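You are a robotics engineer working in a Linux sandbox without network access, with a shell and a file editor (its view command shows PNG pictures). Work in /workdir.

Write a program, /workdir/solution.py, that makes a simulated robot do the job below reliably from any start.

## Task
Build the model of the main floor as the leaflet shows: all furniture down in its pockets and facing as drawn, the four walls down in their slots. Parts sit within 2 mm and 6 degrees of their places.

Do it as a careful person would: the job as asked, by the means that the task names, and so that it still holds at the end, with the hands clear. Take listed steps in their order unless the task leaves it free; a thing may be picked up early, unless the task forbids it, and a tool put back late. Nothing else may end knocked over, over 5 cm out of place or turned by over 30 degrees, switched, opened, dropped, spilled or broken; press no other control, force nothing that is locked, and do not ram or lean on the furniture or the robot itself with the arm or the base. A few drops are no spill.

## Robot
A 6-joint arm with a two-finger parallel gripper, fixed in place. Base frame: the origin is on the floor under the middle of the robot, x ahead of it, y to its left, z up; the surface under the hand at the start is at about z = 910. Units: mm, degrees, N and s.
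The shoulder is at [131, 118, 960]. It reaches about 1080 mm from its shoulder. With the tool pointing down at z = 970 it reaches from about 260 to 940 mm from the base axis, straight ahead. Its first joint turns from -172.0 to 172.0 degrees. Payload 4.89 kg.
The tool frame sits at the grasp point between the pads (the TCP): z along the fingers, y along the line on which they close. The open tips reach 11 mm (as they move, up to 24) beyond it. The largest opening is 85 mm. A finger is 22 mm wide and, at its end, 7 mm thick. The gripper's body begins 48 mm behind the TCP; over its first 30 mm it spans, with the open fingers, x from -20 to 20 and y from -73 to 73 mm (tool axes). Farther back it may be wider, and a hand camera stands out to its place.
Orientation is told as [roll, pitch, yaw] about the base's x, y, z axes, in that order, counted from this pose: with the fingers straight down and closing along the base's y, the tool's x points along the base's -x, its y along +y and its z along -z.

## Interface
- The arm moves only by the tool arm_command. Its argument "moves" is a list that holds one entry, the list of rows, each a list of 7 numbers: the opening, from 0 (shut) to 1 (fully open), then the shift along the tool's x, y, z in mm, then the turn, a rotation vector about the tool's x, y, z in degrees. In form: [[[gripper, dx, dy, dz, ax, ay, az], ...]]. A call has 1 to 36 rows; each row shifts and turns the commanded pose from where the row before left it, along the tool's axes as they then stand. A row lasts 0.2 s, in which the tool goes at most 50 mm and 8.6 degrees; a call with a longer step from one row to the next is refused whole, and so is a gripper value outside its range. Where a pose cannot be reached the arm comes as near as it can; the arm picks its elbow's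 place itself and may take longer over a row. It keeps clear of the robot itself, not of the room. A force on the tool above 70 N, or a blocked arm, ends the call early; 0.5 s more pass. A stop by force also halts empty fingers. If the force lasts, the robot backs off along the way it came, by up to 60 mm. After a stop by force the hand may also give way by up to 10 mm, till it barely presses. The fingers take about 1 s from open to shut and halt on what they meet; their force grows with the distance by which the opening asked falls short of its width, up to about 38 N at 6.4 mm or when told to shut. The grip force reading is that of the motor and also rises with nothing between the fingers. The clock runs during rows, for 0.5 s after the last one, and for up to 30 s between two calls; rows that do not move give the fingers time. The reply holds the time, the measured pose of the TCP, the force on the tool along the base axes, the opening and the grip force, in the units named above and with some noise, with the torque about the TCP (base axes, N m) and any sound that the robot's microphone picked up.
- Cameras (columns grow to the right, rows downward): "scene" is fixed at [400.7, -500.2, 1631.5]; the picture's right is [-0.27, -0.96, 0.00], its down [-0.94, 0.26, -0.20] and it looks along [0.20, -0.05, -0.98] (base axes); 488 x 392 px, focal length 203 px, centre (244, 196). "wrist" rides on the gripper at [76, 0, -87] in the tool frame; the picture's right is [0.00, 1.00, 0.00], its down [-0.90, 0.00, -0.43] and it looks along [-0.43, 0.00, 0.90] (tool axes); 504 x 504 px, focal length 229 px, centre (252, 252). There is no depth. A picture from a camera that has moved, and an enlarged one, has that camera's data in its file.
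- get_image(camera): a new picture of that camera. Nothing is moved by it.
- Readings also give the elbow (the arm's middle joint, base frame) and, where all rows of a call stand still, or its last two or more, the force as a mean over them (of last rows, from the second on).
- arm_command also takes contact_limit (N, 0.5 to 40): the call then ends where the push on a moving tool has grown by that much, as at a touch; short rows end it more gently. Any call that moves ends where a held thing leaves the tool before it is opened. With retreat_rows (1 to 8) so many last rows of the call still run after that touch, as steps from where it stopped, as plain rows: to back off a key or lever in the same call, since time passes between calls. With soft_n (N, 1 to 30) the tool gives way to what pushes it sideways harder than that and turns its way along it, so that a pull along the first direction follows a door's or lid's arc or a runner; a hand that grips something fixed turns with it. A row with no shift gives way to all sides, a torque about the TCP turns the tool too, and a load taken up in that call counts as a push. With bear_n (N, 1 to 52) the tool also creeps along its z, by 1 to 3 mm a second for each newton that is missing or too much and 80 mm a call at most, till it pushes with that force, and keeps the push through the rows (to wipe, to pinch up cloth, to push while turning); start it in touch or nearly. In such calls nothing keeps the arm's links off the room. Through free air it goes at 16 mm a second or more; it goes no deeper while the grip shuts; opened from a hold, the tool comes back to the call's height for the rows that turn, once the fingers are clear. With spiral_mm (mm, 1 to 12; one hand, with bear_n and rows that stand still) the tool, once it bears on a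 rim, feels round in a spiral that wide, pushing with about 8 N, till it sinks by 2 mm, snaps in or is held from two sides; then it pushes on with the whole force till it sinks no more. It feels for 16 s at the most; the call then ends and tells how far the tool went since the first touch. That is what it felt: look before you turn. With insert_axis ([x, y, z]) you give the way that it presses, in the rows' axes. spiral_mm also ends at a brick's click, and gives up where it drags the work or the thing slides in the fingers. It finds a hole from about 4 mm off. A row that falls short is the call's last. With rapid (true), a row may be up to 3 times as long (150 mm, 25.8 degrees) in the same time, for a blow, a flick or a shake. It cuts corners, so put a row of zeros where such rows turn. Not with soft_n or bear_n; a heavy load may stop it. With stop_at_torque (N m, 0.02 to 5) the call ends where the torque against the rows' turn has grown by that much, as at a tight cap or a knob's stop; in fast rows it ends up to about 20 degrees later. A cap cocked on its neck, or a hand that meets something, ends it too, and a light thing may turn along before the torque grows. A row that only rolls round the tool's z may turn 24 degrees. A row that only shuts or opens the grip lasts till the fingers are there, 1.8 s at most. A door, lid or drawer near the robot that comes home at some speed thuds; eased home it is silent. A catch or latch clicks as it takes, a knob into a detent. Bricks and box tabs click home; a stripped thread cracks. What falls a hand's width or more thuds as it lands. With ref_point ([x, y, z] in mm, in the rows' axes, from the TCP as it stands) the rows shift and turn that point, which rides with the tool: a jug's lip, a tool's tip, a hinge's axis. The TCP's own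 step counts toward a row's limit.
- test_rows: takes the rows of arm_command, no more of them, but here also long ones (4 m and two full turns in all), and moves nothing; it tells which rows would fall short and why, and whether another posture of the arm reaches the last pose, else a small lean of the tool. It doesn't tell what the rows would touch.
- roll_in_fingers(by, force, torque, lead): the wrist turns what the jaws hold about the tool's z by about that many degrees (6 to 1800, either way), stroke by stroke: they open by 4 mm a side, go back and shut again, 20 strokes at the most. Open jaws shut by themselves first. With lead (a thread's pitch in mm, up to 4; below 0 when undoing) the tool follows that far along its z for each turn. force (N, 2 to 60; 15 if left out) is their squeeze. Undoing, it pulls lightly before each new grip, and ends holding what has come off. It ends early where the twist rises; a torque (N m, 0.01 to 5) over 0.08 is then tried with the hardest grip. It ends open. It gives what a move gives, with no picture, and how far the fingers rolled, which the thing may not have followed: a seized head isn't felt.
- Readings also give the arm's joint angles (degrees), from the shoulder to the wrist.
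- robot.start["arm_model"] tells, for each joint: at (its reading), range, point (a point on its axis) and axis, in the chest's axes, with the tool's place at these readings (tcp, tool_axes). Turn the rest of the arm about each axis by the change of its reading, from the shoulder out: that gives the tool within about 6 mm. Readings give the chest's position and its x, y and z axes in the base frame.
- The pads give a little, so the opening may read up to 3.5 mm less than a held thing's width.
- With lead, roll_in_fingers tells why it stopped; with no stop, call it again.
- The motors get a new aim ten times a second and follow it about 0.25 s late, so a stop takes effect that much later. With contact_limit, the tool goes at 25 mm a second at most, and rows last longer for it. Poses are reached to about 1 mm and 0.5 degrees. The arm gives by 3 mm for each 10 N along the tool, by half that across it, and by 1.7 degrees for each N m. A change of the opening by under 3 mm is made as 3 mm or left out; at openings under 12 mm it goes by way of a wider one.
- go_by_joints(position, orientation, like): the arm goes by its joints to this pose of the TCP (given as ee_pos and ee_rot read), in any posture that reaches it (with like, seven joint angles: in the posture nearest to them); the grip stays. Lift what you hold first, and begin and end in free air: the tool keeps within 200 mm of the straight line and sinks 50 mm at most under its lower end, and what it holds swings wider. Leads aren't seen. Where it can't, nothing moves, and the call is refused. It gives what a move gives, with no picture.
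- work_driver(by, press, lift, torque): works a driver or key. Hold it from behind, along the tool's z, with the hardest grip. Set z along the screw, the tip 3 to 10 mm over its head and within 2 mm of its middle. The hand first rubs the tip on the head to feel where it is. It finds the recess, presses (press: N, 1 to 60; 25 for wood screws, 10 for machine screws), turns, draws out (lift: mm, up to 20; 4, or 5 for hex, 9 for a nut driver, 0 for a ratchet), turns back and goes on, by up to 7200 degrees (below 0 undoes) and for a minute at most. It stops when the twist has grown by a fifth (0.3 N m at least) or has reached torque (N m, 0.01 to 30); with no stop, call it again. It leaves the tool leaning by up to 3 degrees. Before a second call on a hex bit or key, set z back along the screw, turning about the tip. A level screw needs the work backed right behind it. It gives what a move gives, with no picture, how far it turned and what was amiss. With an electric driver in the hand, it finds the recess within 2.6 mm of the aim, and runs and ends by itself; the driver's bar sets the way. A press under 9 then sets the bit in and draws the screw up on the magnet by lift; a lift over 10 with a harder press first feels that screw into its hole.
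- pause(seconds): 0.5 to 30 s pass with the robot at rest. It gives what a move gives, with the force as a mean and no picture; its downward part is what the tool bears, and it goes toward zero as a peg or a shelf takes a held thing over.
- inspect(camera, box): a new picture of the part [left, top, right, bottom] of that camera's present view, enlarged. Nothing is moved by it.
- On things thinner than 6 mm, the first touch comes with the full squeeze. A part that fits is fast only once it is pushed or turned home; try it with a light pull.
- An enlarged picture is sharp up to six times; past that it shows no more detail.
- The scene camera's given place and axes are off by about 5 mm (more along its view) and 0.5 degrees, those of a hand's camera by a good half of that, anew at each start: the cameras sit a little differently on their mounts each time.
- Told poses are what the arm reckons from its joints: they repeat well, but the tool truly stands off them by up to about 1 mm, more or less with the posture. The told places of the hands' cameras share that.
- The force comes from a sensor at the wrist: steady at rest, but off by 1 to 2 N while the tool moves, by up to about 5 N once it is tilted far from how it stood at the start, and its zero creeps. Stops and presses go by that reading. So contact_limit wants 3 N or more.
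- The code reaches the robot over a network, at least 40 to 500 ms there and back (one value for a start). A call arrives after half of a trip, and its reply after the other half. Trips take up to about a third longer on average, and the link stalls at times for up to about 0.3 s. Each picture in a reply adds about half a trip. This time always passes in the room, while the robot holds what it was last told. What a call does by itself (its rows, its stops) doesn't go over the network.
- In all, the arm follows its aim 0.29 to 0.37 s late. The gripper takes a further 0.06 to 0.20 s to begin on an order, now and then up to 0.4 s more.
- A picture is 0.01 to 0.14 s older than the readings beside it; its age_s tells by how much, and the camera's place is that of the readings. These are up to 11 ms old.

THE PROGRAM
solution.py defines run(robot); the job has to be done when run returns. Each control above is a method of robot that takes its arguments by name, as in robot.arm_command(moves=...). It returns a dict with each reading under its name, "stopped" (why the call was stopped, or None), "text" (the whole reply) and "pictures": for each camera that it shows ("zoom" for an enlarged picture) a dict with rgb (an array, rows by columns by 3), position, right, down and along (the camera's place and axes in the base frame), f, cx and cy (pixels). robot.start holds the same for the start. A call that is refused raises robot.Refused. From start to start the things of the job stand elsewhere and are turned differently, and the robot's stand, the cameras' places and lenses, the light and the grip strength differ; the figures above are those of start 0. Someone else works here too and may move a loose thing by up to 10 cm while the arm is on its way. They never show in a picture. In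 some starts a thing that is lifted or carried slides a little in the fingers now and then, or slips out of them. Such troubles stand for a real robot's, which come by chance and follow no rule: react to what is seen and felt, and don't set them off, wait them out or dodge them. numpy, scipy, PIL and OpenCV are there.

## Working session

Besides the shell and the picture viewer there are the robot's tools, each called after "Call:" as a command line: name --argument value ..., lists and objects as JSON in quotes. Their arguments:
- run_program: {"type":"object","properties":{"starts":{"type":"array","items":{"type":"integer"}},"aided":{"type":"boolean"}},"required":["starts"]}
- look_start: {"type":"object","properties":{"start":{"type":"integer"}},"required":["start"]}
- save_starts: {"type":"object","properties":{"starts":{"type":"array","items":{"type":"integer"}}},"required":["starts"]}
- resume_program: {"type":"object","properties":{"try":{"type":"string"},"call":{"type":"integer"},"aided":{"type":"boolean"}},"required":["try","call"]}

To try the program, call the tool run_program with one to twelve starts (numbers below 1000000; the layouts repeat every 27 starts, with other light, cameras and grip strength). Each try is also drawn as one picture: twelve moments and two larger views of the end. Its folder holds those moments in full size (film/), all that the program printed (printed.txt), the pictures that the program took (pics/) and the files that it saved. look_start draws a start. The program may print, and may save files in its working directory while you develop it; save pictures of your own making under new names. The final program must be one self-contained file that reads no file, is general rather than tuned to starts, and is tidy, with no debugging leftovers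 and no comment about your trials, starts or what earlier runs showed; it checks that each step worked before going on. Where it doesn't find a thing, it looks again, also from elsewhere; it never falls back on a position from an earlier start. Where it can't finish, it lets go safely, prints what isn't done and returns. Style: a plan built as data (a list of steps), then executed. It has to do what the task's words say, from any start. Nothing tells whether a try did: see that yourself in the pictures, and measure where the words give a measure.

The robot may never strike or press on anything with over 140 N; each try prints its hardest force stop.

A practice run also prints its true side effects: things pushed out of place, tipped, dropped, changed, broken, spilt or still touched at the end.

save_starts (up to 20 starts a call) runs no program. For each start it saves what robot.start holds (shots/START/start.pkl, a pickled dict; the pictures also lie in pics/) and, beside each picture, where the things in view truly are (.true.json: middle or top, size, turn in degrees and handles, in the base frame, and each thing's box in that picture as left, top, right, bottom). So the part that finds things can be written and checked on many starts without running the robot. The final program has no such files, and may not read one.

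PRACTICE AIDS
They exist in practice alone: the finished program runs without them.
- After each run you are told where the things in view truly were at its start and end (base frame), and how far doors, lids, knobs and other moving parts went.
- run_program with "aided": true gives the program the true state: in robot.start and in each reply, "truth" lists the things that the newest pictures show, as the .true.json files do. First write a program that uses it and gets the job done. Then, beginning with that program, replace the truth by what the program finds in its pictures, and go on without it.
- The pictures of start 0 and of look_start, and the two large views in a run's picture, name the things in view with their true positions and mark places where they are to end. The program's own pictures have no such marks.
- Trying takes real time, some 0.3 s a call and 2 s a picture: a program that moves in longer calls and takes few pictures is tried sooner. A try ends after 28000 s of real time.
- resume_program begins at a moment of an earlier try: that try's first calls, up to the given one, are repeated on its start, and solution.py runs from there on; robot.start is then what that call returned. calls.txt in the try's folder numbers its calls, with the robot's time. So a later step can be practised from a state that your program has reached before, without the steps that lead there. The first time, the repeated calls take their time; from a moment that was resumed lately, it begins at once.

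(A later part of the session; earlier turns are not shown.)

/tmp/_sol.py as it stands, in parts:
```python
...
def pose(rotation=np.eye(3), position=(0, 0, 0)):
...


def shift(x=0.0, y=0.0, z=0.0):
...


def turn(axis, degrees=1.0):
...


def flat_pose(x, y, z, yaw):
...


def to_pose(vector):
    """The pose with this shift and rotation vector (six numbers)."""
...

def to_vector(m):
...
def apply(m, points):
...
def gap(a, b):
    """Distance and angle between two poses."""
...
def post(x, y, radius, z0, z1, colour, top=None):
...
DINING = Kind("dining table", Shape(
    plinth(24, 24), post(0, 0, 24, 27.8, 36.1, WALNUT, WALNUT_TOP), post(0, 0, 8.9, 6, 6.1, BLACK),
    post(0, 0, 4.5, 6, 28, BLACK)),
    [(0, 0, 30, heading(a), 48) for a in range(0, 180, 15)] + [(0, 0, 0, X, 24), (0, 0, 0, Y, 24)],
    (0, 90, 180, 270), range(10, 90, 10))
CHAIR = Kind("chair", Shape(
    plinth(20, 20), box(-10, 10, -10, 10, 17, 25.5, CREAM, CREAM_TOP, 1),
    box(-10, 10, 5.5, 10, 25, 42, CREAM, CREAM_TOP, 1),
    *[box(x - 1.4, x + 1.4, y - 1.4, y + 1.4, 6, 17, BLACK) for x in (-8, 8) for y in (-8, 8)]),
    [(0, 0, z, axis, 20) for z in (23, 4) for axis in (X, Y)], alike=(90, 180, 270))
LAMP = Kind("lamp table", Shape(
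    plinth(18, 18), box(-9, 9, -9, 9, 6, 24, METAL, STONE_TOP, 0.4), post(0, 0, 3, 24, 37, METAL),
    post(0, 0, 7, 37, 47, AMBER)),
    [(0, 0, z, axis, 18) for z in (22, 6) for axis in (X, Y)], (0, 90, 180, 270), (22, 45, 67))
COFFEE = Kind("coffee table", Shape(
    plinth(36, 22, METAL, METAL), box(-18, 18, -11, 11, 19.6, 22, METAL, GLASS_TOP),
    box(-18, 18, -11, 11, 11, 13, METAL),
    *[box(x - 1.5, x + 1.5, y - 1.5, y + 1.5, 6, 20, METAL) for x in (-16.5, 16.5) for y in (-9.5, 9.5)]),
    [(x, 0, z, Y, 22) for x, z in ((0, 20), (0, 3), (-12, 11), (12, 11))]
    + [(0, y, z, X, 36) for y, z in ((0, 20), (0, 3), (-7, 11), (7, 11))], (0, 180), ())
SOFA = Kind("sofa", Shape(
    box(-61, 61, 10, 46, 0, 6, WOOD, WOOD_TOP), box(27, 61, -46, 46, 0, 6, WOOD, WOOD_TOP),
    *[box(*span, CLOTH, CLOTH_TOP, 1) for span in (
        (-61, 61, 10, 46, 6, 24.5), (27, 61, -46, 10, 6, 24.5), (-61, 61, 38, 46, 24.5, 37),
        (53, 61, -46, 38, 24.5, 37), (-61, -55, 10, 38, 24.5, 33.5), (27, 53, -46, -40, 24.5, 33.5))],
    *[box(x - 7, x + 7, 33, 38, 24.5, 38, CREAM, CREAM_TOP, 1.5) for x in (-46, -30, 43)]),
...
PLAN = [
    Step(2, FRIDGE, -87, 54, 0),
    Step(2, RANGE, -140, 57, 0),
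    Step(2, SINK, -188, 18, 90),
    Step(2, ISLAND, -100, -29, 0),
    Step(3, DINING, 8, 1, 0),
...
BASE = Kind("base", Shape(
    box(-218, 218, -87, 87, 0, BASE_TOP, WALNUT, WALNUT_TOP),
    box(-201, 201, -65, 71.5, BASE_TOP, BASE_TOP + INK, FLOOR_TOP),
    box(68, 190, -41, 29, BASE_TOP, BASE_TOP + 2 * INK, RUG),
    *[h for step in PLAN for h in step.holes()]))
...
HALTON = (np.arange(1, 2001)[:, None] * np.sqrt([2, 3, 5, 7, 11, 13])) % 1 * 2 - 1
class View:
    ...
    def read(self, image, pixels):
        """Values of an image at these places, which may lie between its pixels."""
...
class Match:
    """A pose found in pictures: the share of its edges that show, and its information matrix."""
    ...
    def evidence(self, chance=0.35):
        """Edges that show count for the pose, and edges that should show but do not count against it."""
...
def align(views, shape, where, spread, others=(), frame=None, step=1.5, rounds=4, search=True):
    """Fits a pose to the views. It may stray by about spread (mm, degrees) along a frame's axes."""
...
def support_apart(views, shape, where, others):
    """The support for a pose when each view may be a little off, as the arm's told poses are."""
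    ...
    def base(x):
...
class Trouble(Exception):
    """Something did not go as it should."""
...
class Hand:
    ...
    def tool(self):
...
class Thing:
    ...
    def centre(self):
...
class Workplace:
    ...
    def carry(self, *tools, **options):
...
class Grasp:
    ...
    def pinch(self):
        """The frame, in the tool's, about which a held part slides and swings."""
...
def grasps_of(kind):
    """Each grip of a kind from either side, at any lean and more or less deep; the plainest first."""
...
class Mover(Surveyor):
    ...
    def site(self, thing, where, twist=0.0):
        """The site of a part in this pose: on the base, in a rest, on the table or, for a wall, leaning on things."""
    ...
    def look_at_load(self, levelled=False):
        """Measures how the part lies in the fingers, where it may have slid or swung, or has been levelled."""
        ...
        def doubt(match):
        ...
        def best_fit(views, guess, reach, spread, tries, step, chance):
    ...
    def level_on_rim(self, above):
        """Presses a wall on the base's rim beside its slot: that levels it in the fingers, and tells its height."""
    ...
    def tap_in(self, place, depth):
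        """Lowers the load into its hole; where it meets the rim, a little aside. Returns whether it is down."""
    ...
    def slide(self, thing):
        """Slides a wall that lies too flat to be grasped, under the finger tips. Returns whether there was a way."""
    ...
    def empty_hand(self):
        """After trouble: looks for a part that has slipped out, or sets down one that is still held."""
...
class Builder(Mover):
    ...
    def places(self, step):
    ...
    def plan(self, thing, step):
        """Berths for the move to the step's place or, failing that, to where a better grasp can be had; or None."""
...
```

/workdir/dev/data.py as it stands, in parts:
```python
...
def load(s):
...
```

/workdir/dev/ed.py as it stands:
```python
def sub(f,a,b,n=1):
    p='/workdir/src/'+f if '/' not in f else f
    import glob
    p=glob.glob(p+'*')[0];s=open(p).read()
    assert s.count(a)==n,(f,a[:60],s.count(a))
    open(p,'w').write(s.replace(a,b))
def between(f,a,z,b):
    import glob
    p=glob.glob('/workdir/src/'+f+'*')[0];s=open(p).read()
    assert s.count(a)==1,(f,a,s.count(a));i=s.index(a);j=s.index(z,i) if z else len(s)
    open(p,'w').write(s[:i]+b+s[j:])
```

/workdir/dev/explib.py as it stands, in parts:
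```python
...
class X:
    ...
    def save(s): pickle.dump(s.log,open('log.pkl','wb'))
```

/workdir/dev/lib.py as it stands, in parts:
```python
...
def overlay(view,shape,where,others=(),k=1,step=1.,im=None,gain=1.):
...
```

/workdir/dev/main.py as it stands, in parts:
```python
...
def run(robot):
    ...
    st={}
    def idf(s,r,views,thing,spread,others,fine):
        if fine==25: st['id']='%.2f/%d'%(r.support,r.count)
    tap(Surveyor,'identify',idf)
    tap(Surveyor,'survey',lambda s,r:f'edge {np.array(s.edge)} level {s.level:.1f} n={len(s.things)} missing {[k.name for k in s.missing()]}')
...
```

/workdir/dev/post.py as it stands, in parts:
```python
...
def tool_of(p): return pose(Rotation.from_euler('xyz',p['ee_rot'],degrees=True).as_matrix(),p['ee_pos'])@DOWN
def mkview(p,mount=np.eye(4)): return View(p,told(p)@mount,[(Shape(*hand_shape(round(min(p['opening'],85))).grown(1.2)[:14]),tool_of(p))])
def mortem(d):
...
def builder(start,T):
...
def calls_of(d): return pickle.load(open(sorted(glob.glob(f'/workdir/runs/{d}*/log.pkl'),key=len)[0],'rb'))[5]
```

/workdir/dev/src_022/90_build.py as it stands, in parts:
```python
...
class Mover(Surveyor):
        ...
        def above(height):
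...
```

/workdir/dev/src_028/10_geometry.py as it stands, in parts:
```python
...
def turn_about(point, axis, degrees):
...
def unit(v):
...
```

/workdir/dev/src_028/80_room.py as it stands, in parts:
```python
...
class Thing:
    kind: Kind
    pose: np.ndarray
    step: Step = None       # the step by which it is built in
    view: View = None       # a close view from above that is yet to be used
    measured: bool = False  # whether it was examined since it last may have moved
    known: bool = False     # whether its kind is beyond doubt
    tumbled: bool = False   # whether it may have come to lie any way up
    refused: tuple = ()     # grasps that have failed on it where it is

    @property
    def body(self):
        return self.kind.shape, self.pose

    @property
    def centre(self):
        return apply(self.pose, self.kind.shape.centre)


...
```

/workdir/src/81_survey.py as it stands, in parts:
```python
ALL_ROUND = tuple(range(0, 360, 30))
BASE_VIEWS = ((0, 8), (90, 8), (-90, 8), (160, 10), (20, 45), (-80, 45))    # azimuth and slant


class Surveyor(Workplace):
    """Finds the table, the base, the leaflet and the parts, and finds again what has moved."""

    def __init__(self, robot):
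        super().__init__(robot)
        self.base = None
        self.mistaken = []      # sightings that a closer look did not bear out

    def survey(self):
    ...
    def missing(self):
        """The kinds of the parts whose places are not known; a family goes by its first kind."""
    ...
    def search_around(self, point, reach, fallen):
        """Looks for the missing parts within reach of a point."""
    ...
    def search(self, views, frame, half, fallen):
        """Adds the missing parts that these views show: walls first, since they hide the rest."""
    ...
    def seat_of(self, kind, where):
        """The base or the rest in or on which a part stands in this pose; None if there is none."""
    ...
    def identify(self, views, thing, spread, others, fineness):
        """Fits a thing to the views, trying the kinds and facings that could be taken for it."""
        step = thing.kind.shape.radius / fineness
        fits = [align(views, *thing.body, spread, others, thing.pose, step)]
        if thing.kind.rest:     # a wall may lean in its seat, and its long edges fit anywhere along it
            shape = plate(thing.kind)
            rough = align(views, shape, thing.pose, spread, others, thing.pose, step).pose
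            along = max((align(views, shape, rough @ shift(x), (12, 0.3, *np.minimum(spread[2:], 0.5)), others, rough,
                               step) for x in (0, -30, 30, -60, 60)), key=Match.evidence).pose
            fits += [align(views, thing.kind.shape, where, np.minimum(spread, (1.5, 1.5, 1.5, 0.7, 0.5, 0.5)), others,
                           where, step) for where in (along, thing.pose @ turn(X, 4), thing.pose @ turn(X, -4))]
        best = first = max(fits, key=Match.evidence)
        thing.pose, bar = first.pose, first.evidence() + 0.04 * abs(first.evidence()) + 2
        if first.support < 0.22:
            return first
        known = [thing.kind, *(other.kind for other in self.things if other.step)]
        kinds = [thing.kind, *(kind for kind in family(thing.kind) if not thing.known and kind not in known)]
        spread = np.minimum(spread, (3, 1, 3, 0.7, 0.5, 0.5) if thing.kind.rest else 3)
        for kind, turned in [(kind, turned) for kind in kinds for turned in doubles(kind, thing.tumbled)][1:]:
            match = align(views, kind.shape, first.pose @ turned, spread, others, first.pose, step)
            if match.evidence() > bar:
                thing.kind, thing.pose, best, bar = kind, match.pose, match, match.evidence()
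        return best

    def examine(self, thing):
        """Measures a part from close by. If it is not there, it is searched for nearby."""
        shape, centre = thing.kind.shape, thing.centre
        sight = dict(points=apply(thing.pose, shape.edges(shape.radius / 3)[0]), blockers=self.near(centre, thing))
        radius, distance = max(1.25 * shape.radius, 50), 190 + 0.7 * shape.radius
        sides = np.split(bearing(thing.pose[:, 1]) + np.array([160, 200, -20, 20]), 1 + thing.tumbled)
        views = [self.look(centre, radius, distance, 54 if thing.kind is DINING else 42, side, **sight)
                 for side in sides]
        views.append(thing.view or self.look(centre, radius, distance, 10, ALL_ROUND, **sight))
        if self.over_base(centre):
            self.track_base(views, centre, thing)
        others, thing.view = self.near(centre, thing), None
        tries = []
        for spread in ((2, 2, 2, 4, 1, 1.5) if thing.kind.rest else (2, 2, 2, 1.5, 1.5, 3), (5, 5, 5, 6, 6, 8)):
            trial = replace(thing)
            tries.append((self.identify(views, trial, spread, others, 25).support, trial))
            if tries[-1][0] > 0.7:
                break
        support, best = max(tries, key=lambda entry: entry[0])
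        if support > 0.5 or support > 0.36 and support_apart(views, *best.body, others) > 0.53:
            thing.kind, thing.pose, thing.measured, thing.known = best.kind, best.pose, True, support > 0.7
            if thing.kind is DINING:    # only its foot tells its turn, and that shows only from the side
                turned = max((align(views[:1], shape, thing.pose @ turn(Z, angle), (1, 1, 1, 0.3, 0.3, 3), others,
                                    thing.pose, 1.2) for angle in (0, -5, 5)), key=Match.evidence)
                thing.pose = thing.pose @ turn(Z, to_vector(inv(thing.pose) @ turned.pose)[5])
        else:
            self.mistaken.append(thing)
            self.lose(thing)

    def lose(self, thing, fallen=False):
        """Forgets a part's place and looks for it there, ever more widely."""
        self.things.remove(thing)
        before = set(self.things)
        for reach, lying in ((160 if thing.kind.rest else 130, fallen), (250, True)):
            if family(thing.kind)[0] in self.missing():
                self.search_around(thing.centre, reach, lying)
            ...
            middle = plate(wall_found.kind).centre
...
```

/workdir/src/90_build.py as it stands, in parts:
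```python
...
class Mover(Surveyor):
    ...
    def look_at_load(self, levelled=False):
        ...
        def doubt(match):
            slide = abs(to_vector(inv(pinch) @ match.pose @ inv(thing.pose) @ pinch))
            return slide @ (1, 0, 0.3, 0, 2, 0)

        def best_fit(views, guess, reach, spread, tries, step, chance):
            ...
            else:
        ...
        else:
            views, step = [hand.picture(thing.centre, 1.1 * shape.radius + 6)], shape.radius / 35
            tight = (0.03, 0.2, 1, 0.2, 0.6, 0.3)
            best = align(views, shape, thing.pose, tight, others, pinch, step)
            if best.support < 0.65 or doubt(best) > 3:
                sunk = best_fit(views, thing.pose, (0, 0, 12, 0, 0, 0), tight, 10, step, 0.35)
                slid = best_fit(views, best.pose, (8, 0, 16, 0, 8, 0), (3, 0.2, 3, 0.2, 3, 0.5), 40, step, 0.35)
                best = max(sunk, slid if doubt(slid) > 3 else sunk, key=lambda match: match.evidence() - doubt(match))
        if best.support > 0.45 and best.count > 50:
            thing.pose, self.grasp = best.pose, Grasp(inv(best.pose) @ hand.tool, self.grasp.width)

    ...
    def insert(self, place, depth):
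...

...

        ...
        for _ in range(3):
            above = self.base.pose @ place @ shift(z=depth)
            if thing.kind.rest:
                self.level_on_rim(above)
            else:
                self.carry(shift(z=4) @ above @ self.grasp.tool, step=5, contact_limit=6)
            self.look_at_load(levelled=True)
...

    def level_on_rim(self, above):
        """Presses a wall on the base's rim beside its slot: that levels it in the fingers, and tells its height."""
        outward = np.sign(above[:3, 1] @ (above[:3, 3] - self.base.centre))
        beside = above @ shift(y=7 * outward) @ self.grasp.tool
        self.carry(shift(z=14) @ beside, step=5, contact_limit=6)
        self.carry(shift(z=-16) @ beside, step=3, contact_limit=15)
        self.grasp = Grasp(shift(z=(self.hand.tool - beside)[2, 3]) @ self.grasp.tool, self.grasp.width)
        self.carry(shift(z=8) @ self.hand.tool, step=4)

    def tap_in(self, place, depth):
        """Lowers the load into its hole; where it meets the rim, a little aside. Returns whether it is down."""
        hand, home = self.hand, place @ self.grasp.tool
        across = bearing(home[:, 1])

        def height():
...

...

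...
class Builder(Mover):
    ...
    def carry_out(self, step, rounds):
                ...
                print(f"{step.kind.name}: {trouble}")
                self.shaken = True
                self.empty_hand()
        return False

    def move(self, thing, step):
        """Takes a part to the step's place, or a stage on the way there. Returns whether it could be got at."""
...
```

View /workdir/runs/031_start95/film.png

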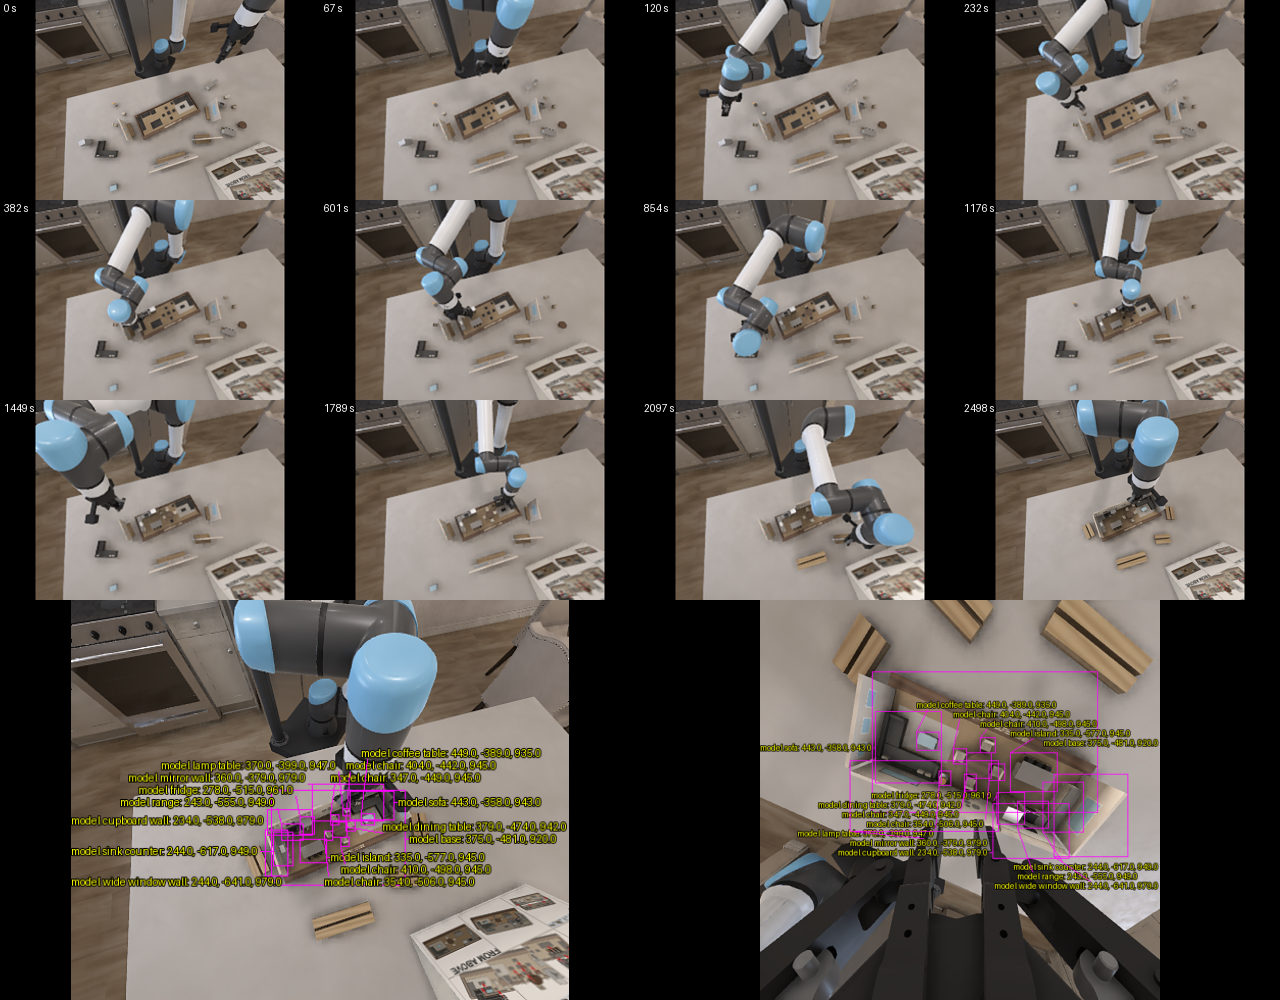

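```bash
cd /workdir && cat > /tmp/g6.py <<'E'
exec(open('/workdir/dev/post.py').read())
d='031_start95';log,start,mount,T=mortem(d);b=builder(start,T)
B=flat_pose(363,-467,T[0].pose[2,3],54)
views=[mkview(log[i],mount) for i in (104,103)]
oth=[(s.kind.shape,B@s.place) for s in PLAN[:5]]
B1=align(views,BASE.shape,B,(1.5,1.5,1,0,0,.4),oth,pose(B[:3,:3],(B@PLAN[5].place)[:3,3]),step=2);print(B1.support,to_vector(inv(B)@B1.pose));B=B1.pose
oth=[(BASE.shape,B)]+[(s.kind.shape,B@s.place) for s in PLAN[:5]]
W=B@PLAN[5].place
m=align(views,CHAIR.shape,W,(2,2,2,1.5,1.5,3),oth,W,1);print(m.support,m.count,to_vector(inv(W)@m.pose),support_apart(views,CHAIR.shape,m.pose,oth))
for v in views:
    q=align([v],CHAIR.shape,W,(2,2,2,1.5,1.5,3),oth,W,1);print(q.support,q.count,to_vector(inv(W)@q.pose),v.grain)
ims=[overlay(v,CHAIR.shape,m.pose,oth,k=1.3,step=1.5) for v in views]+[cv2.resize(v.rgb,None,fx=1.3,fy=1.3) for v in views]
save(ims,2)
E
OMP_NUM_THREADS=1 python3 /tmp/g6.py
```

```text
0.5982502073914628 [ 0.05  1.24 -0.35  0.    0.    0.24]
0.28099686350873093 246.91000000000003 [-0.42  2.4  -0.94  1.53 -1.9   2.49] 0.31538507635410157
0.42422039704290104 109.74000000000001 [-0.99  1.14 -2.36 -2.37 -1.15  2.64] 0.026903491
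0.43694439386126666 127.93 [ 0.25  2.05 -0.48  0.02  0.64  0.91] 0.029920498
```

View /workdir/view/m.png

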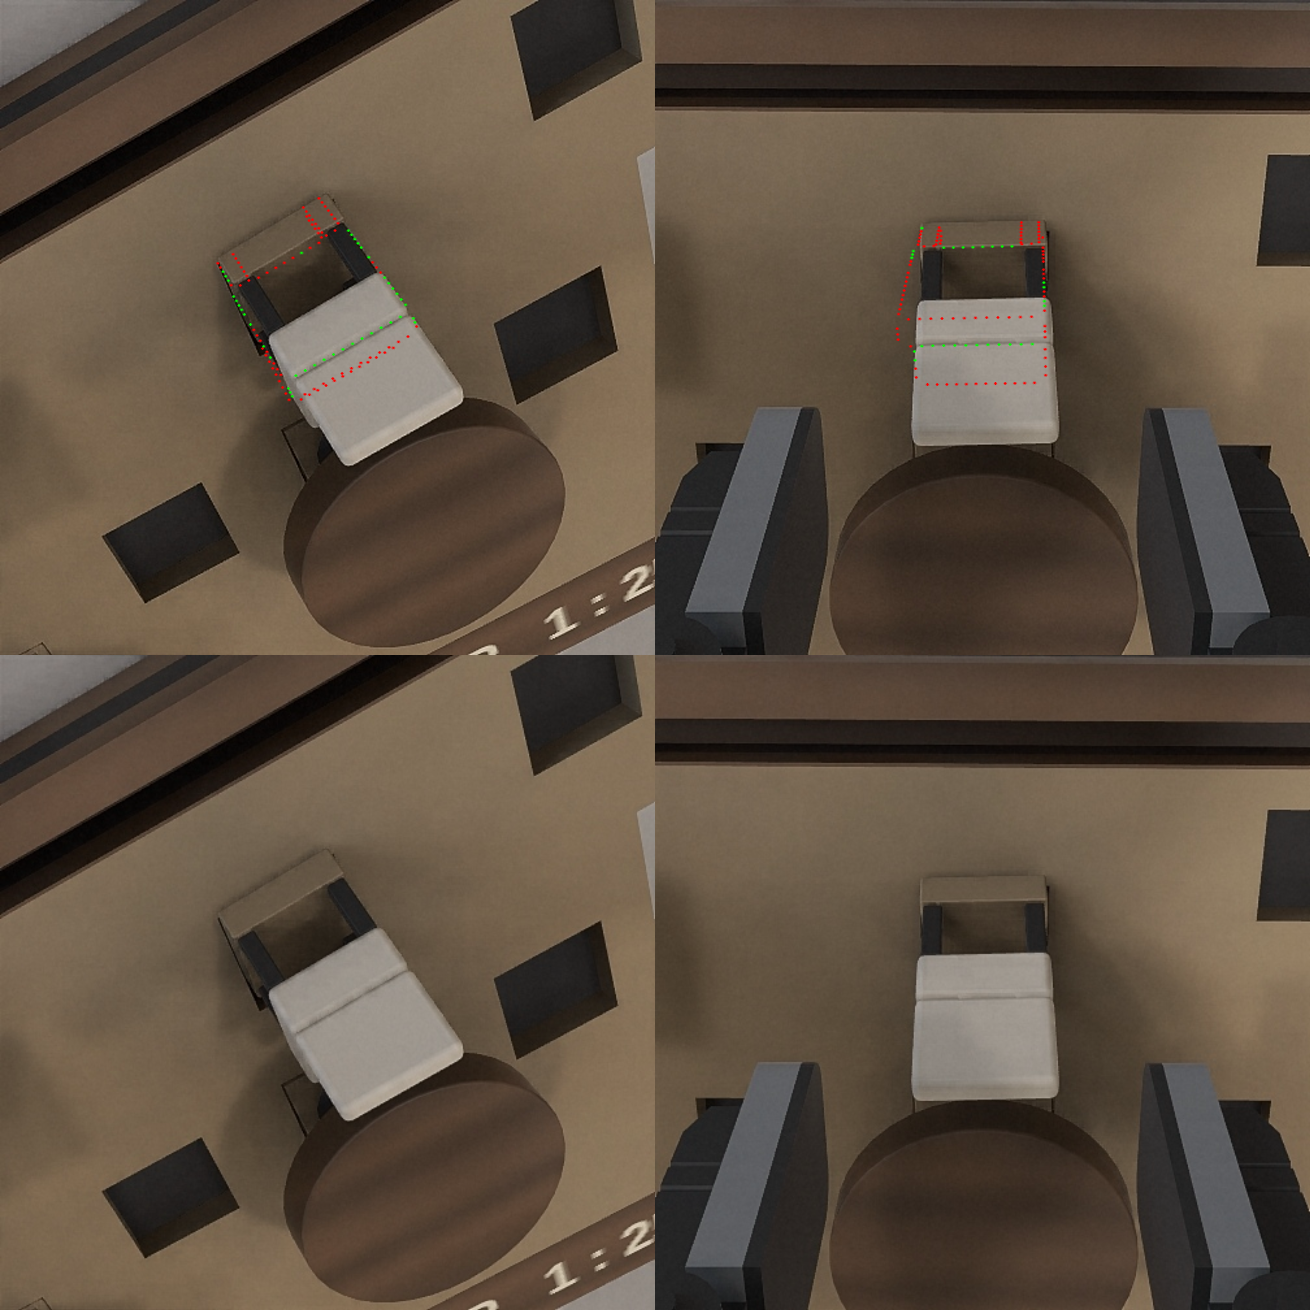

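```bash
cd /workdir && cat >> /tmp/g6.py <<'E'
S=CHAIR.shape;res=[]
for axis in (X,Y):
  for a in (-28,-14,14,28):
    R=turn(axis,a);G=W@shift(z=-apply(R,S.corners)[:,2].min())@R
    t=time.time();q=align(views,S,G,(3,3,2,4,4,3),oth,G,1.1);res.append(q);print(axis,a,round(q.support,2),round(q.count),to_vector(inv(W)@q.pose),round(time.time()-t,1))
m=max(res,key=Match.evidence)
ims=[overlay(v,S,m.pose,oth,k=1,step=1.5) for v in views]+[log[i]['rgb'] for i in (99,101)]
save(ims,4)
b.things=[Thing(BASE,B)]+[Thing(s.kind,B@s.place,s) for s in PLAN[:5]];b.base=b.things[0];c=Thing(CHAIR,m.pose,measured=True);b.things.append(c);b.edge=(-45,206)
r=b.plan(c,PLAN[5]);print(r and (r[0].cost,r[1].cost,r[0].grasp.cost,np.degrees(np.arccos(-r[0].tool[2,2])),np.degrees(np.arccos(-r[1].tool[2,2])),b.seat_of(CHAIR,r[1].site.where) is b.base))
E
OMP_NUM_THREADS=1 python3 /tmp/g6.py | tail -9
```

```text
[1. 0. 0.] -28 0.28 156 [  1.01   0.12   3.1  -27.27  -4.4    3.22] 0.2
[1. 0. 0.] -14 0.28 208 [ -0.01   5.08   3.63 -15.87  -2.53   2.35] 0.2
[1. 0. 0.] 14 0.6 336 [ 0.19  2.94  3.28 20.91 -0.4   2.25] 0.2
[1. 0. 0.] 28 0.59 338 [ 0.11  3.7   4.06 21.38 -0.3   2.07] 0.2
[0. 1. 0.] -28 0.15 442 [  2.71   3.27   2.46   0.48 -20.55   4.44] 0.2
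[0. 1. 0.] -14 0.26 285 [ 1.94  2.5   0.21 -3.34 -6.98  5.92] 0.2
[0. 1. 0.] 14 0.21 402 [-2.84  2.43  1.73 -1.03  9.13 -0.09] 0.2
[0. 1. 0.] 28 0.1 431 [-2.05  2.72  1.55 -4.16 23.21  0.7 ] 0.2
(np.float64(2.508199348713402), np.float64(1.3047135610529428), np.float64(0.4444444444444444), np.float64(1.202264192726246), np.float64(20.00000000000001), True)
```

View /workdir/view/m.png

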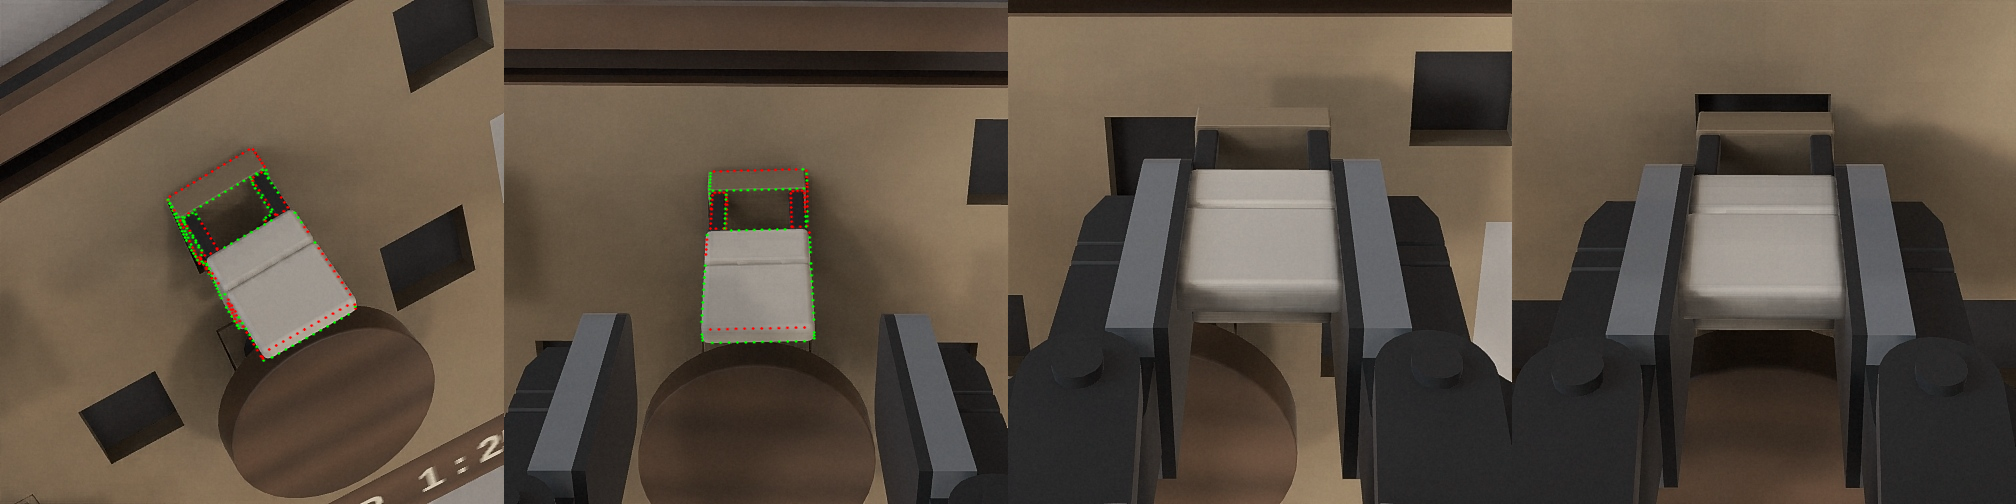

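```bash
cd /workdir && cat > /tmp/g7.py <<'E'
exec(open('/workdir/dev/post.py').read())
d='031_start95';log,start,mount,T=mortem(d);b=builder(start,T);S=CHAIR.shape
B=flat_pose(363,-467,T[0].pose[2,3],54)@shift(0,1.24,-.35)@turn(Z,.24)
oth=[(BASE.shape,B)]+[(s.kind.shape,B@s.place) for s in PLAN[:5]]
ims=[]
for i in (99,101):
    p=log[i];tool=tool_of(p);v=mkview(p,mount);print(i,p['ee_pos'],p['ee_rot'],p['opening'])
    g=min((g for g in grasps_of(CHAIR) if g.cost<.1),key=lambda g:gap(tool@inv(g.tool),B@PLAN[5].place)[1])
    W=tool@inv(g.tool);pinch=tool@g.pinch;step=S.radius/35
    a=align([v],S,W,(0.03, 0.2, 1, 0.2, 0.6, 0.3),oth,pinch,step)
    pr=lambda n,m:print('  ',n,to_vector(inv(pinch)@m.pose@inv(W)@pinch),round(m.support,2),round(m.count),round(m.evidence()))
    pr('tight',a);R=[]
    for s in HALTON[:60]*(4,0,8,0,8,0):
        R.append(align([v],S,pinch@to_pose(s)@inv(pinch)@W,(3,.2,3,.2,3,.5),oth,pinch,step,rounds=3))
    R.sort(key=lambda m:-m.evidence())
    for m in R[:10:2]: pr('wide',m)
    ims+=[overlay(v,S,m.pose,oth,k=1,step=1.) for m in (a,R[0])]
save(ims,4)
C=calls_of(d)
for n in range(250,256): print(n,C[n][0],C[n][2].get('ee_pos'),C[n][2].get('contact_force'),C[n][2].get('opening'),C[n][2].get('stopped'))
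E
OMP_NUM_THREADS=1 python3 /tmp/g7.py
```

```text
99 [332.5, -412.7, 990.6] [-0.2, 0.0, -35.8] 20.0
   tight [ 0.    0.24  0.63 -0.04  0.6   0.12] 0.5 183 28
   wide [ 1.26  0.16 -1.33 -0.06 -0.21  0.06] 0.6 181 45
   wide [ 1.25  0.23 -1.33 -0.05 -0.21  0.06] 0.59 182 44
   wide [ 1.16  0.23 -1.19 -0.05 -0.14  0.08] 0.59 183 44
   wide [ 1.21  0.26 -1.27 -0.05 -0.18  0.08] 0.59 182 44
   wide [ 1.25  0.19 -1.32 -0.05 -0.22  0.07] 0.59 181 43
101 [333.6, -436.0, 972.4] [0.1, -0.6, -35.8] 20.0
   tight [ 0.    0.21  0.63 -0.07  0.6   0.11] 0.48 177 23
   wide [-1.38 -0.02  4.84 -0.01 -2.26  0.16] 0.67 174 56
   wide [-1.37 -0.02  4.83 -0.01 -2.26  0.17] 0.67 174 55
   wide [-1.38 -0.02  4.84 -0.01 -2.26  0.17] 0.66 175 55
   wide [-1.36 -0.02  4.81 -0.   -2.28  0.16] 0.66 176 55
   wide [-1.33 -0.02  4.77 -0.   -2.3   0.17] 0.66 176 54
250 inspect None None None None
251 inspect None None None None
252 arm_command [332.2, -435.3, 967.3] [0.1, 0.9, 1.4] 20.0 stopped in row 28: the force on the tool changed by as much as was asked; the commanded pose now lies on the row's line, as far along as the tool got
253 arm_command [332.2, -435.3, 967.3] [0.2, 0.6, 1.2] 20.0 stopped in row 5: the force on the tool changed by as much as was asked; the commanded pose now lies on the row's line, as far along as the tool got
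254 arm_command [332.2, -435.3, 967.3] [-0.3, 1.0, 0.7] 38.1 None
255 arm_command [333.8, -436.7, 1009.1] [0.0, 0.9, 0.2] 38.1 None
```

View /workdir/view/m.png

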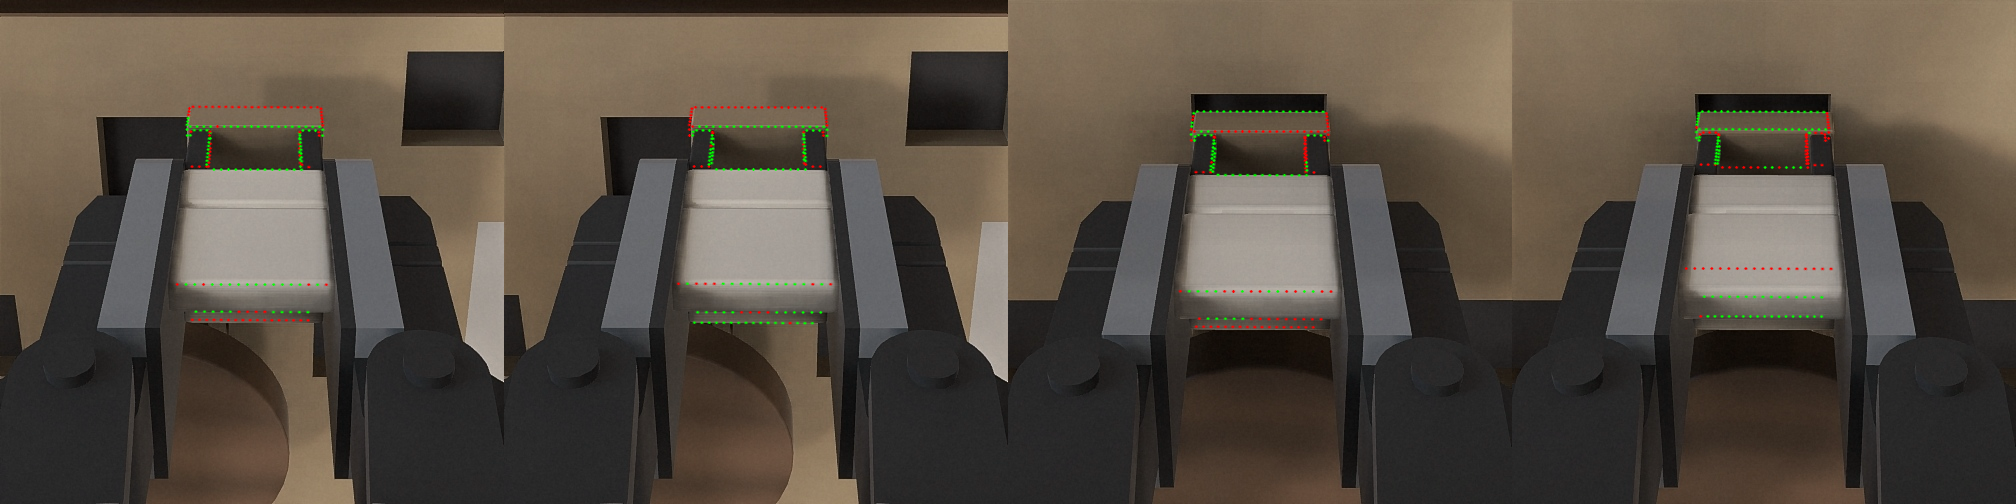

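```bash
cd /workdir && cat runs/02[6-9]*/full.txt runs/03*/full.txt | grep -o "rim.* -\?[0-9.]*$" | awk '{print $NF}' | python3 -c "
import sys,numpy as np
a=np.array([float(x) for x in sys.stdin]);print(len(a),a.mean().round(2),a.std().round(2),np.sort(a)[:5],np.sort(a)[-8:])"
cat runs/02[7-9]*/full.txt runs/03*/full.txt | grep "in hand" | awk '{print $(NF-5),$(NF-3),$(NF-1)}' | python3 -c "
import sys,numpy as np
a=np.array([l.split() for l in sys.stdin],float);print(len(a));print(np.percentile(a,[0,5,25,50,75,95,100],axis=0))"
cp -r src dev/src_031
python3 - <<'E'
exec(open('dev/ed.py').read())
sub('80_',"""    known: bool = False     # whether its kind is beyond doubt
""","""    proven: bool = False    # whether a close look has ever borne it out
    known: bool = False     # whether its kind is beyond doubt
""")
between('81_',"        tries = []\n","    def lose(","""        usual = (2, 2, 2, 4, 1, 1.5) if thing.kind.rest else (2, 2, 2, 1.5, 1.5, 3)
        guesses = [(thing.pose, usual, 1), (thing.pose, (5, 5, 5, 6, 6, 8), 0.7)]
        guesses += [(where, (3, 3, 2, 4, 4, 3), 0.5) for where in tilted(*thing.body) if not thing.kind.rest]
        support, best = -1, thing
        for where, spread, enough in guesses:
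            if support < enough:
                trial = replace(thing, pose=where)
                found = self.identify(views, trial, spread, others, 25).support
                support, best = (found, trial) if found > support else (support, best)
        if support < 0.5 and (support < 0.36 or support_apart(views, *best.body, others) < 0.53):
            self.mistaken += [] if thing.proven else [thing]
            self.lose(thing)
            return
        thing.kind, thing.pose, thing.known = best.kind, best.pose, support > 0.7
        thing.measured = thing.proven = True
        if thing.kind is DINING:    # only its foot tells its turn, and that shows only from the side
            turned = max((align(views[:1], shape, thing.pose @ turn(Z, angle), (1, 1, 1, 0.3, 0.3, 3), others,
                                thing.pose, 1.2) for angle in (0, -5, 5)), key=Match.evidence)
            thing.pose = thing.pose @ turn(Z, to_vector(inv(thing.pose) @ turned.pose)[5])

""")
sub('81_',"""BASE_VIEWS = ((0, 8), (90, 8), (-90, 8), (160, 10), (20, 45), (-80, 45))    # azimuth and slant

""","""BASE_VIEWS = ((0, 8), (90, 8), (-90, 8), (160, 10), (20, 45), (-80, 45))    # azimuth and slant


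def tilted(shape, where):
    \"\"\"Poses into which a part may have tipped from this one, with one edge on a rim or on another part.\"\"\"
    lowest = apply(where, shape.corners)[:, 2].min()
    poses = (turn_about(where[:3, 3], unit(np.cross(Z, where[:3, axis])), angle) @ where
             for angle in (14, -14, 28, -28) for axis in np.argsort(abs(where[2, :3]))[:2])
    return [shift(z=lowest - apply(tipped, shape.corners)[:, 2].min()) @ tipped for tipped in poses]

""")
sub('90_',"""            if thing.kind.rest:
                self.level_on_rim(above)
            else:
                self.carry(shift(z=4) @ above @ self.grasp.tool, step=5, contact_limit=6)
            self.look_at_load(levelled=True)
""","""            self.level_on_rim(above)
            self.look_at_load(levelled=True)
""")
sub('90_',"""            above = self.base.pose @ place @ shift(z=depth)
            self.level_on_rim(above)
""","""            self.level_on_rim(self.base.pose @ place @ shift(z=depth))
""")
between('90_',"    def level_on_rim(","    def tap_in(","""    def level_on_rim(self, above):
        \"\"\"Presses the load on the rim beside its hole: that tells its height, and levels a wall in the fingers.\"\"\"
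        aside, reach, force = (7, 15, 15) if self.load.kind.rest else (2.5, 8, 5)
        tool = above @ self.grasp.tool
        beside = tool @ shift(y=np.copysign(aside, tool[:3, 1] @ (above[:3, 3] - self.base.centre)))
        self.carry(shift(z=reach) @ beside, step=5, contact_limit=6)
        self.carry(shift(z=-reach) @ beside, step=reach / 5, contact_limit=force)
        higher = (self.hand.tool - beside)[2, 3]
        if higher > reach + 3:
            raise Trouble("something is in the way")
        self.grasp = Grasp(shift(z=higher) @ self.grasp.tool, self.grasp.width)
        self.carry(shift(z=reach / 2) @ self.hand.tool, step=4)

""")
sub('90_',"""            tight = (0.03, 0.2, 1, 0.2, 0.6, 0.3)
            best = align(views, shape, thing.pose, tight, others, pinch, step)
            if best.support < 0.65 or doubt(best) > 3:
                sunk = best_fit(views, thing.pose, (0, 0, 12, 0, 0, 0), tight, 10, step, 0.35)
                slid = best_fit(views, best.pose, (8, 0, 16, 0, 8, 0), (3, 0.2, 3, 0.2, 3, 0.5), 40, step, 0.35)
                best = max(sunk, slid if doubt(slid) > 3 else sunk, key=lambda match: match.evidence() - doubt(match))
""","""            tight, (sag, give) = (0.03, 0.2, 1, 0.2, 0.6, 0.3), (0, 0.7) if levelled else (14, 3)
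            best = align(views, shape, thing.pose, tight, others, pinch, step)
            if best.support < 0.65 or doubt(best) > 3:
                sunk = best_fit(views, thing.pose, (0, 0, sag, 0, 0, 0), tight, sag, step, 0.35)
                slid = best_fit(views, best.pose, (8, 0, sag, 0, 8, 0), (3, 0.2, give, 0.2, 3, 0.5), 40, step, 0.35)
                best = max(sunk, slid if doubt(slid) > 3 else sunk, key=lambda match: match.evidence() - doubt(match))
""")
sub('90_',"""            slide = abs(to_vector(inv(pinch) @ match.pose @ inv(thing.pose) @ pinch))
            return slide @ (1, 0, 0.3, 0, 2, 0)
""","""            slide = abs(to_vector(inv(pinch) @ match.pose @ inv(thing.pose) @ pinch))
            return slide @ (1, 0, 0.3, 0, 2, 0) + 30 * levelled * max(slide[2] - 2.2, 0)
""")
sub('90_',"""                self.shaken = True
                self.empty_hand()
""","""                self.shaken = True
                self.empty_hand()
                if self.missing():      # it may be a missing part that is in the way
                    self.search_around(self.places(step)[0][:3, 3], 130, fallen=True)
""")
E
sed -n 1,94p src/10_geometry.py | grep -n "def turn_about" -A4; awk 'length>120' src/*.py
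```

```text
97 1.19 1.5 [-3.  -1.8 -1.3 -1.1 -1. ] [2.6 3.  3.2 3.3 3.6 3.8 4.9 9.9]
115
[[ -5.8   -8.   -10.4 ]
 [ -2.22  -7.33  -3.4 ]
 [ -0.1   -2.6   -0.9 ]
 [  0.3   -1.9   -0.2 ]
 [  1.3    2.3    0.2 ]
 [  2.3    5.43   1.77]
 [  4.8   12.5    6.1 ]]
55:def turn_about(point, axis, degrees):
56-    return shift(*point) @ turn(axis, degrees) @ shift(*-point)
57-
58-
59-def apply(m, points):
```

```bash
cd /workdir && python3 - <<'E'
exec(open('dev/ed.py').read())
sub('90_',"""            return slide @ (1, 0, 0.3, 0, 2, 0) + 30 * levelled * max(slide[2] - 2.2, 0)
""","""            against_touch = max(slide[2] - 2.2, 0) if levelled and not thing.kind.rest else 0
            return slide @ (1, 0, 0.3, 0, 2, 0) + 30 * against_touch
""")
sub('81_',"(found, trial) if found > support else","(found, trial) if found > support + 0.02 else")
sub('/workdir/dev/main.py',"""    def idf(s,r,views,thing,spread,others,fine):
        if fine==25: st['id']='%.2f/%d'%(r.support,r.count)
""","""    def idf(s,r,views,thing,spread,others,fine):
        if fine==25 and (spread[0]==2 or r.support>float(st['id'][:4])): st['id']='%.2f/%d'%(r.support,r.count)
""")
E
sed -n '/def examine/,/def lose/p' src/81_survey.py; sed -n '/def look_at_load/,/def bring/p' src/90_build.py | tail -22
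cat > /tmp/g8.py <<'E'
exec(open('/workdir/dev/post.py').read())
d='031_start95';log,start,mount,T=mortem(d);b=builder(start,T);S=CHAIR.shape
B=flat_pose(363,-467,T[0].pose[2,3],54)@shift(0,1.24,-.35)@turn(Z,.24)
def fresh():
    b.things=[Thing(BASE,B)]+[Thing(s.kind,B@s.place,s) for s in PLAN[:5]];b.base=b.things[0];b.edge=(-45,206)
fresh();c=Thing(CHAIR,B@PLAN[5].place,view=mkview(log[103],mount));b.things.append(c)
b.look=lambda *a,**k:mkview(log[104],mount)
t=time.time();b.examine(c);print(c.measured,to_vector(inv(b.base.pose@PLAN[5].place)@c.pose),time.time()-t)
# in-hand refit after a touch
for name,d0 in (('true',(0,0,0,0,0,0)),('false',(-1.38,0,0,0,-2.3,0)),('off1.5',(0,0,1.5,0,0,0)),('off-1.5',(0,0,-1.5,0,0,0))):
    fresh();p=log[101];b.hand.reply=p;tool=tool_of(p)
    g=min((g for g in grasps_of(CHAIR) if g.cost<.1),key=lambda g:gap(tool@inv(g.tool),B@PLAN[5].place)[1]);pinch=tool@g.pinch;W0=tool@inv(g.tool)
    W=pinch@to_pose(np.array(d0,float))@inv(pinch)@W0
    b.load=Thing(CHAIR,W);b.things.append(b.load);b.grasp=Grasp(inv(W)@tool,20);b.hand.picture=lambda *a:mkview(p,mount)
    b.look_at_load(levelled=True);print(name,to_vector(inv(W0)@b.load.pose))
b.load=None
# the search
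for ids in ((105,106,107),(108,109,110)):
    fresh();b.things+=[t for t in T if t.kind.rest or t.kind in(SOFA,LAMP,COFFEE)]*0
    b.missing=lambda:[] if any(t.kind is CHAIR for t in b.things) else [CHAIR]
    b.search([mkview(log[i],mount) for i in ids],shift(*c.centre[:2]),(160,160),True);print([(t.kind.name,t.centre,t.pose[2,2]) for t in b.things[6:]],c.centre)
E
OMP_NUM_THREADS=1 python3 /tmp/g8.py
```

```text
    def examine(self, thing):
        """Measures a part from close by. If it is not there, it is searched for nearby."""
        shape, centre = thing.kind.shape, thing.centre
        sight = dict(points=apply(thing.pose, shape.edges(shape.radius / 3)[0]), blockers=self.near(centre, thing))
        radius, distance = max(1.25 * shape.radius, 50), 190 + 0.7 * shape.radius
        sides = np.split(bearing(thing.pose[:, 1]) + np.array([160, 200, -20, 20]), 1 + thing.tumbled)
        views = [self.look(centre, radius, distance, 54 if thing.kind is DINING else 42, side, **sight)
                 for side in sides]
        views.append(thing.view or self.look(centre, radius, distance, 10, ALL_ROUND, **sight))
        if self.over_base(centre):
            self.track_base(views, centre, thing)
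        others, thing.view = self.near(centre, thing), None
        usual = (2, 2, 2, 4, 1, 1.5) if thing.kind.rest else (2, 2, 2, 1.5, 1.5, 3)
        guesses = [(thing.pose, usual, 1), (thing.pose, (5, 5, 5, 6, 6, 8), 0.7)]
        guesses += [(where, (3, 3, 2, 4, 4, 3), 0.5) for where in tilted(*thing.body) if not thing.kind.rest]
        support, best = -1, thing
        for where, spread, enough in guesses:
            if support < enough:
                trial = replace(thing, pose=where)
                found = self.identify(views, trial, spread, others, 25).support
                support, best = (found, trial) if found > support + 0.02 else (support, best)
        if support < 0.5 and (support < 0.36 or support_apart(views, *best.body, others) < 0.53):
            self.mistaken += [] if thing.proven else [thing]
            self.lose(thing)
            return
        thing.kind, thing.pose, thing.known = best.kind, best.pose, support > 0.7
        thing.measured = thing.proven = True
        if thing.kind is DINING:    # only its foot tells its turn, and that shows only from the side
            turned = max((align(views[:1], shape, thing.pose @ turn(Z, angle), (1, 1, 1, 0.3, 0.3, 3), others,
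                                thing.pose, 1.2) for angle in (0, -5, 5)), key=Match.evidence)
            thing.pose = thing.pose @ turn(Z, to_vector(inv(thing.pose) @ turned.pose)[5])

    def lose(self, thing, fallen=False):
                return
            corner, middle = near_end(shape, self.grasp.tool)[1], self.grasp.tool[:3, 3] * X + shape.hi[0] * Z
            views = [hand.picture(apply(thing.pose, (corner + middle + 24 * unit(corner - middle)) / 2), 58)]
            if levelled:
                spread = (2.5, 0.4, 0.5, 0.15, 0.4, 0.3)
                guess = best_fit(views, thing.pose, (16, 0, 0, 0, 0, 0), spread, 12, 1.0, 0.5).pose
                views.append(hand.picture(apply(guess, corner), 10))
                best = best_fit(views, guess, (2, 0, 0, 0, 0, 0), (0.7, 0.1, 0.3, 0.05, 0.2, 0.1), 4, 0.5, 0.5)
            else:
                best = best_fit(views, thing.pose, (11, 0, 9, 0, 9, 0), (2.5, 0.4, 2, 0.15, 2, 0.3), 30, 1.0, 0.5)
        else:
            views, step = [hand.picture(thing.centre, 1.1 * shape.radius + 6)], shape.radius / 35
            tight, (sag, give) = (0.03, 0.2, 1, 0.2, 0.6, 0.3), (0, 0.7) if levelled else (14, 3)
            best = align(views, shape, thing.pose, tight, others, pinch, step)
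            if best.support < 0.65 or doubt(best) > 3:
                sunk = best_fit(views, thing.pose, (0, 0, sag, 0, 0, 0), tight, sag, step, 0.35)
                slid = best_fit(views, best.pose, (8, 0, sag, 0, 8, 0), (3, 0.2, give, 0.2, 3, 0.5), 40, step, 0.35)
                best = max(sunk, slid if doubt(slid) > 3 else sunk, key=lambda match: match.evidence() - doubt(match))
        if best.support > 0.45 and best.count > 50:
            thing.pose, self.grasp = best.pose, Grasp(inv(best.pose) @ hand.tool, self.grasp.width)

    def bring(self, sites):
True [ 0.2   2.95  3.3  20.89 -0.42  2.2 ] 4.845702409744263
true [ 0.3   0.39  0.74 -1.06 -0.1  -0.21]
false [ 0.38  1.33  1.48 -0.01 -0.08 -0.14]
off1.5 [ 0.29  0.38  0.73 -1.06 -0.1  -0.19]
off-1.5 [ 0.42  1.51  2.   -0.95 -0.08 -0.09]
[] [ 337.23 -438.27  947.17]
[] [ 337.23 -438.27  947.17]
```

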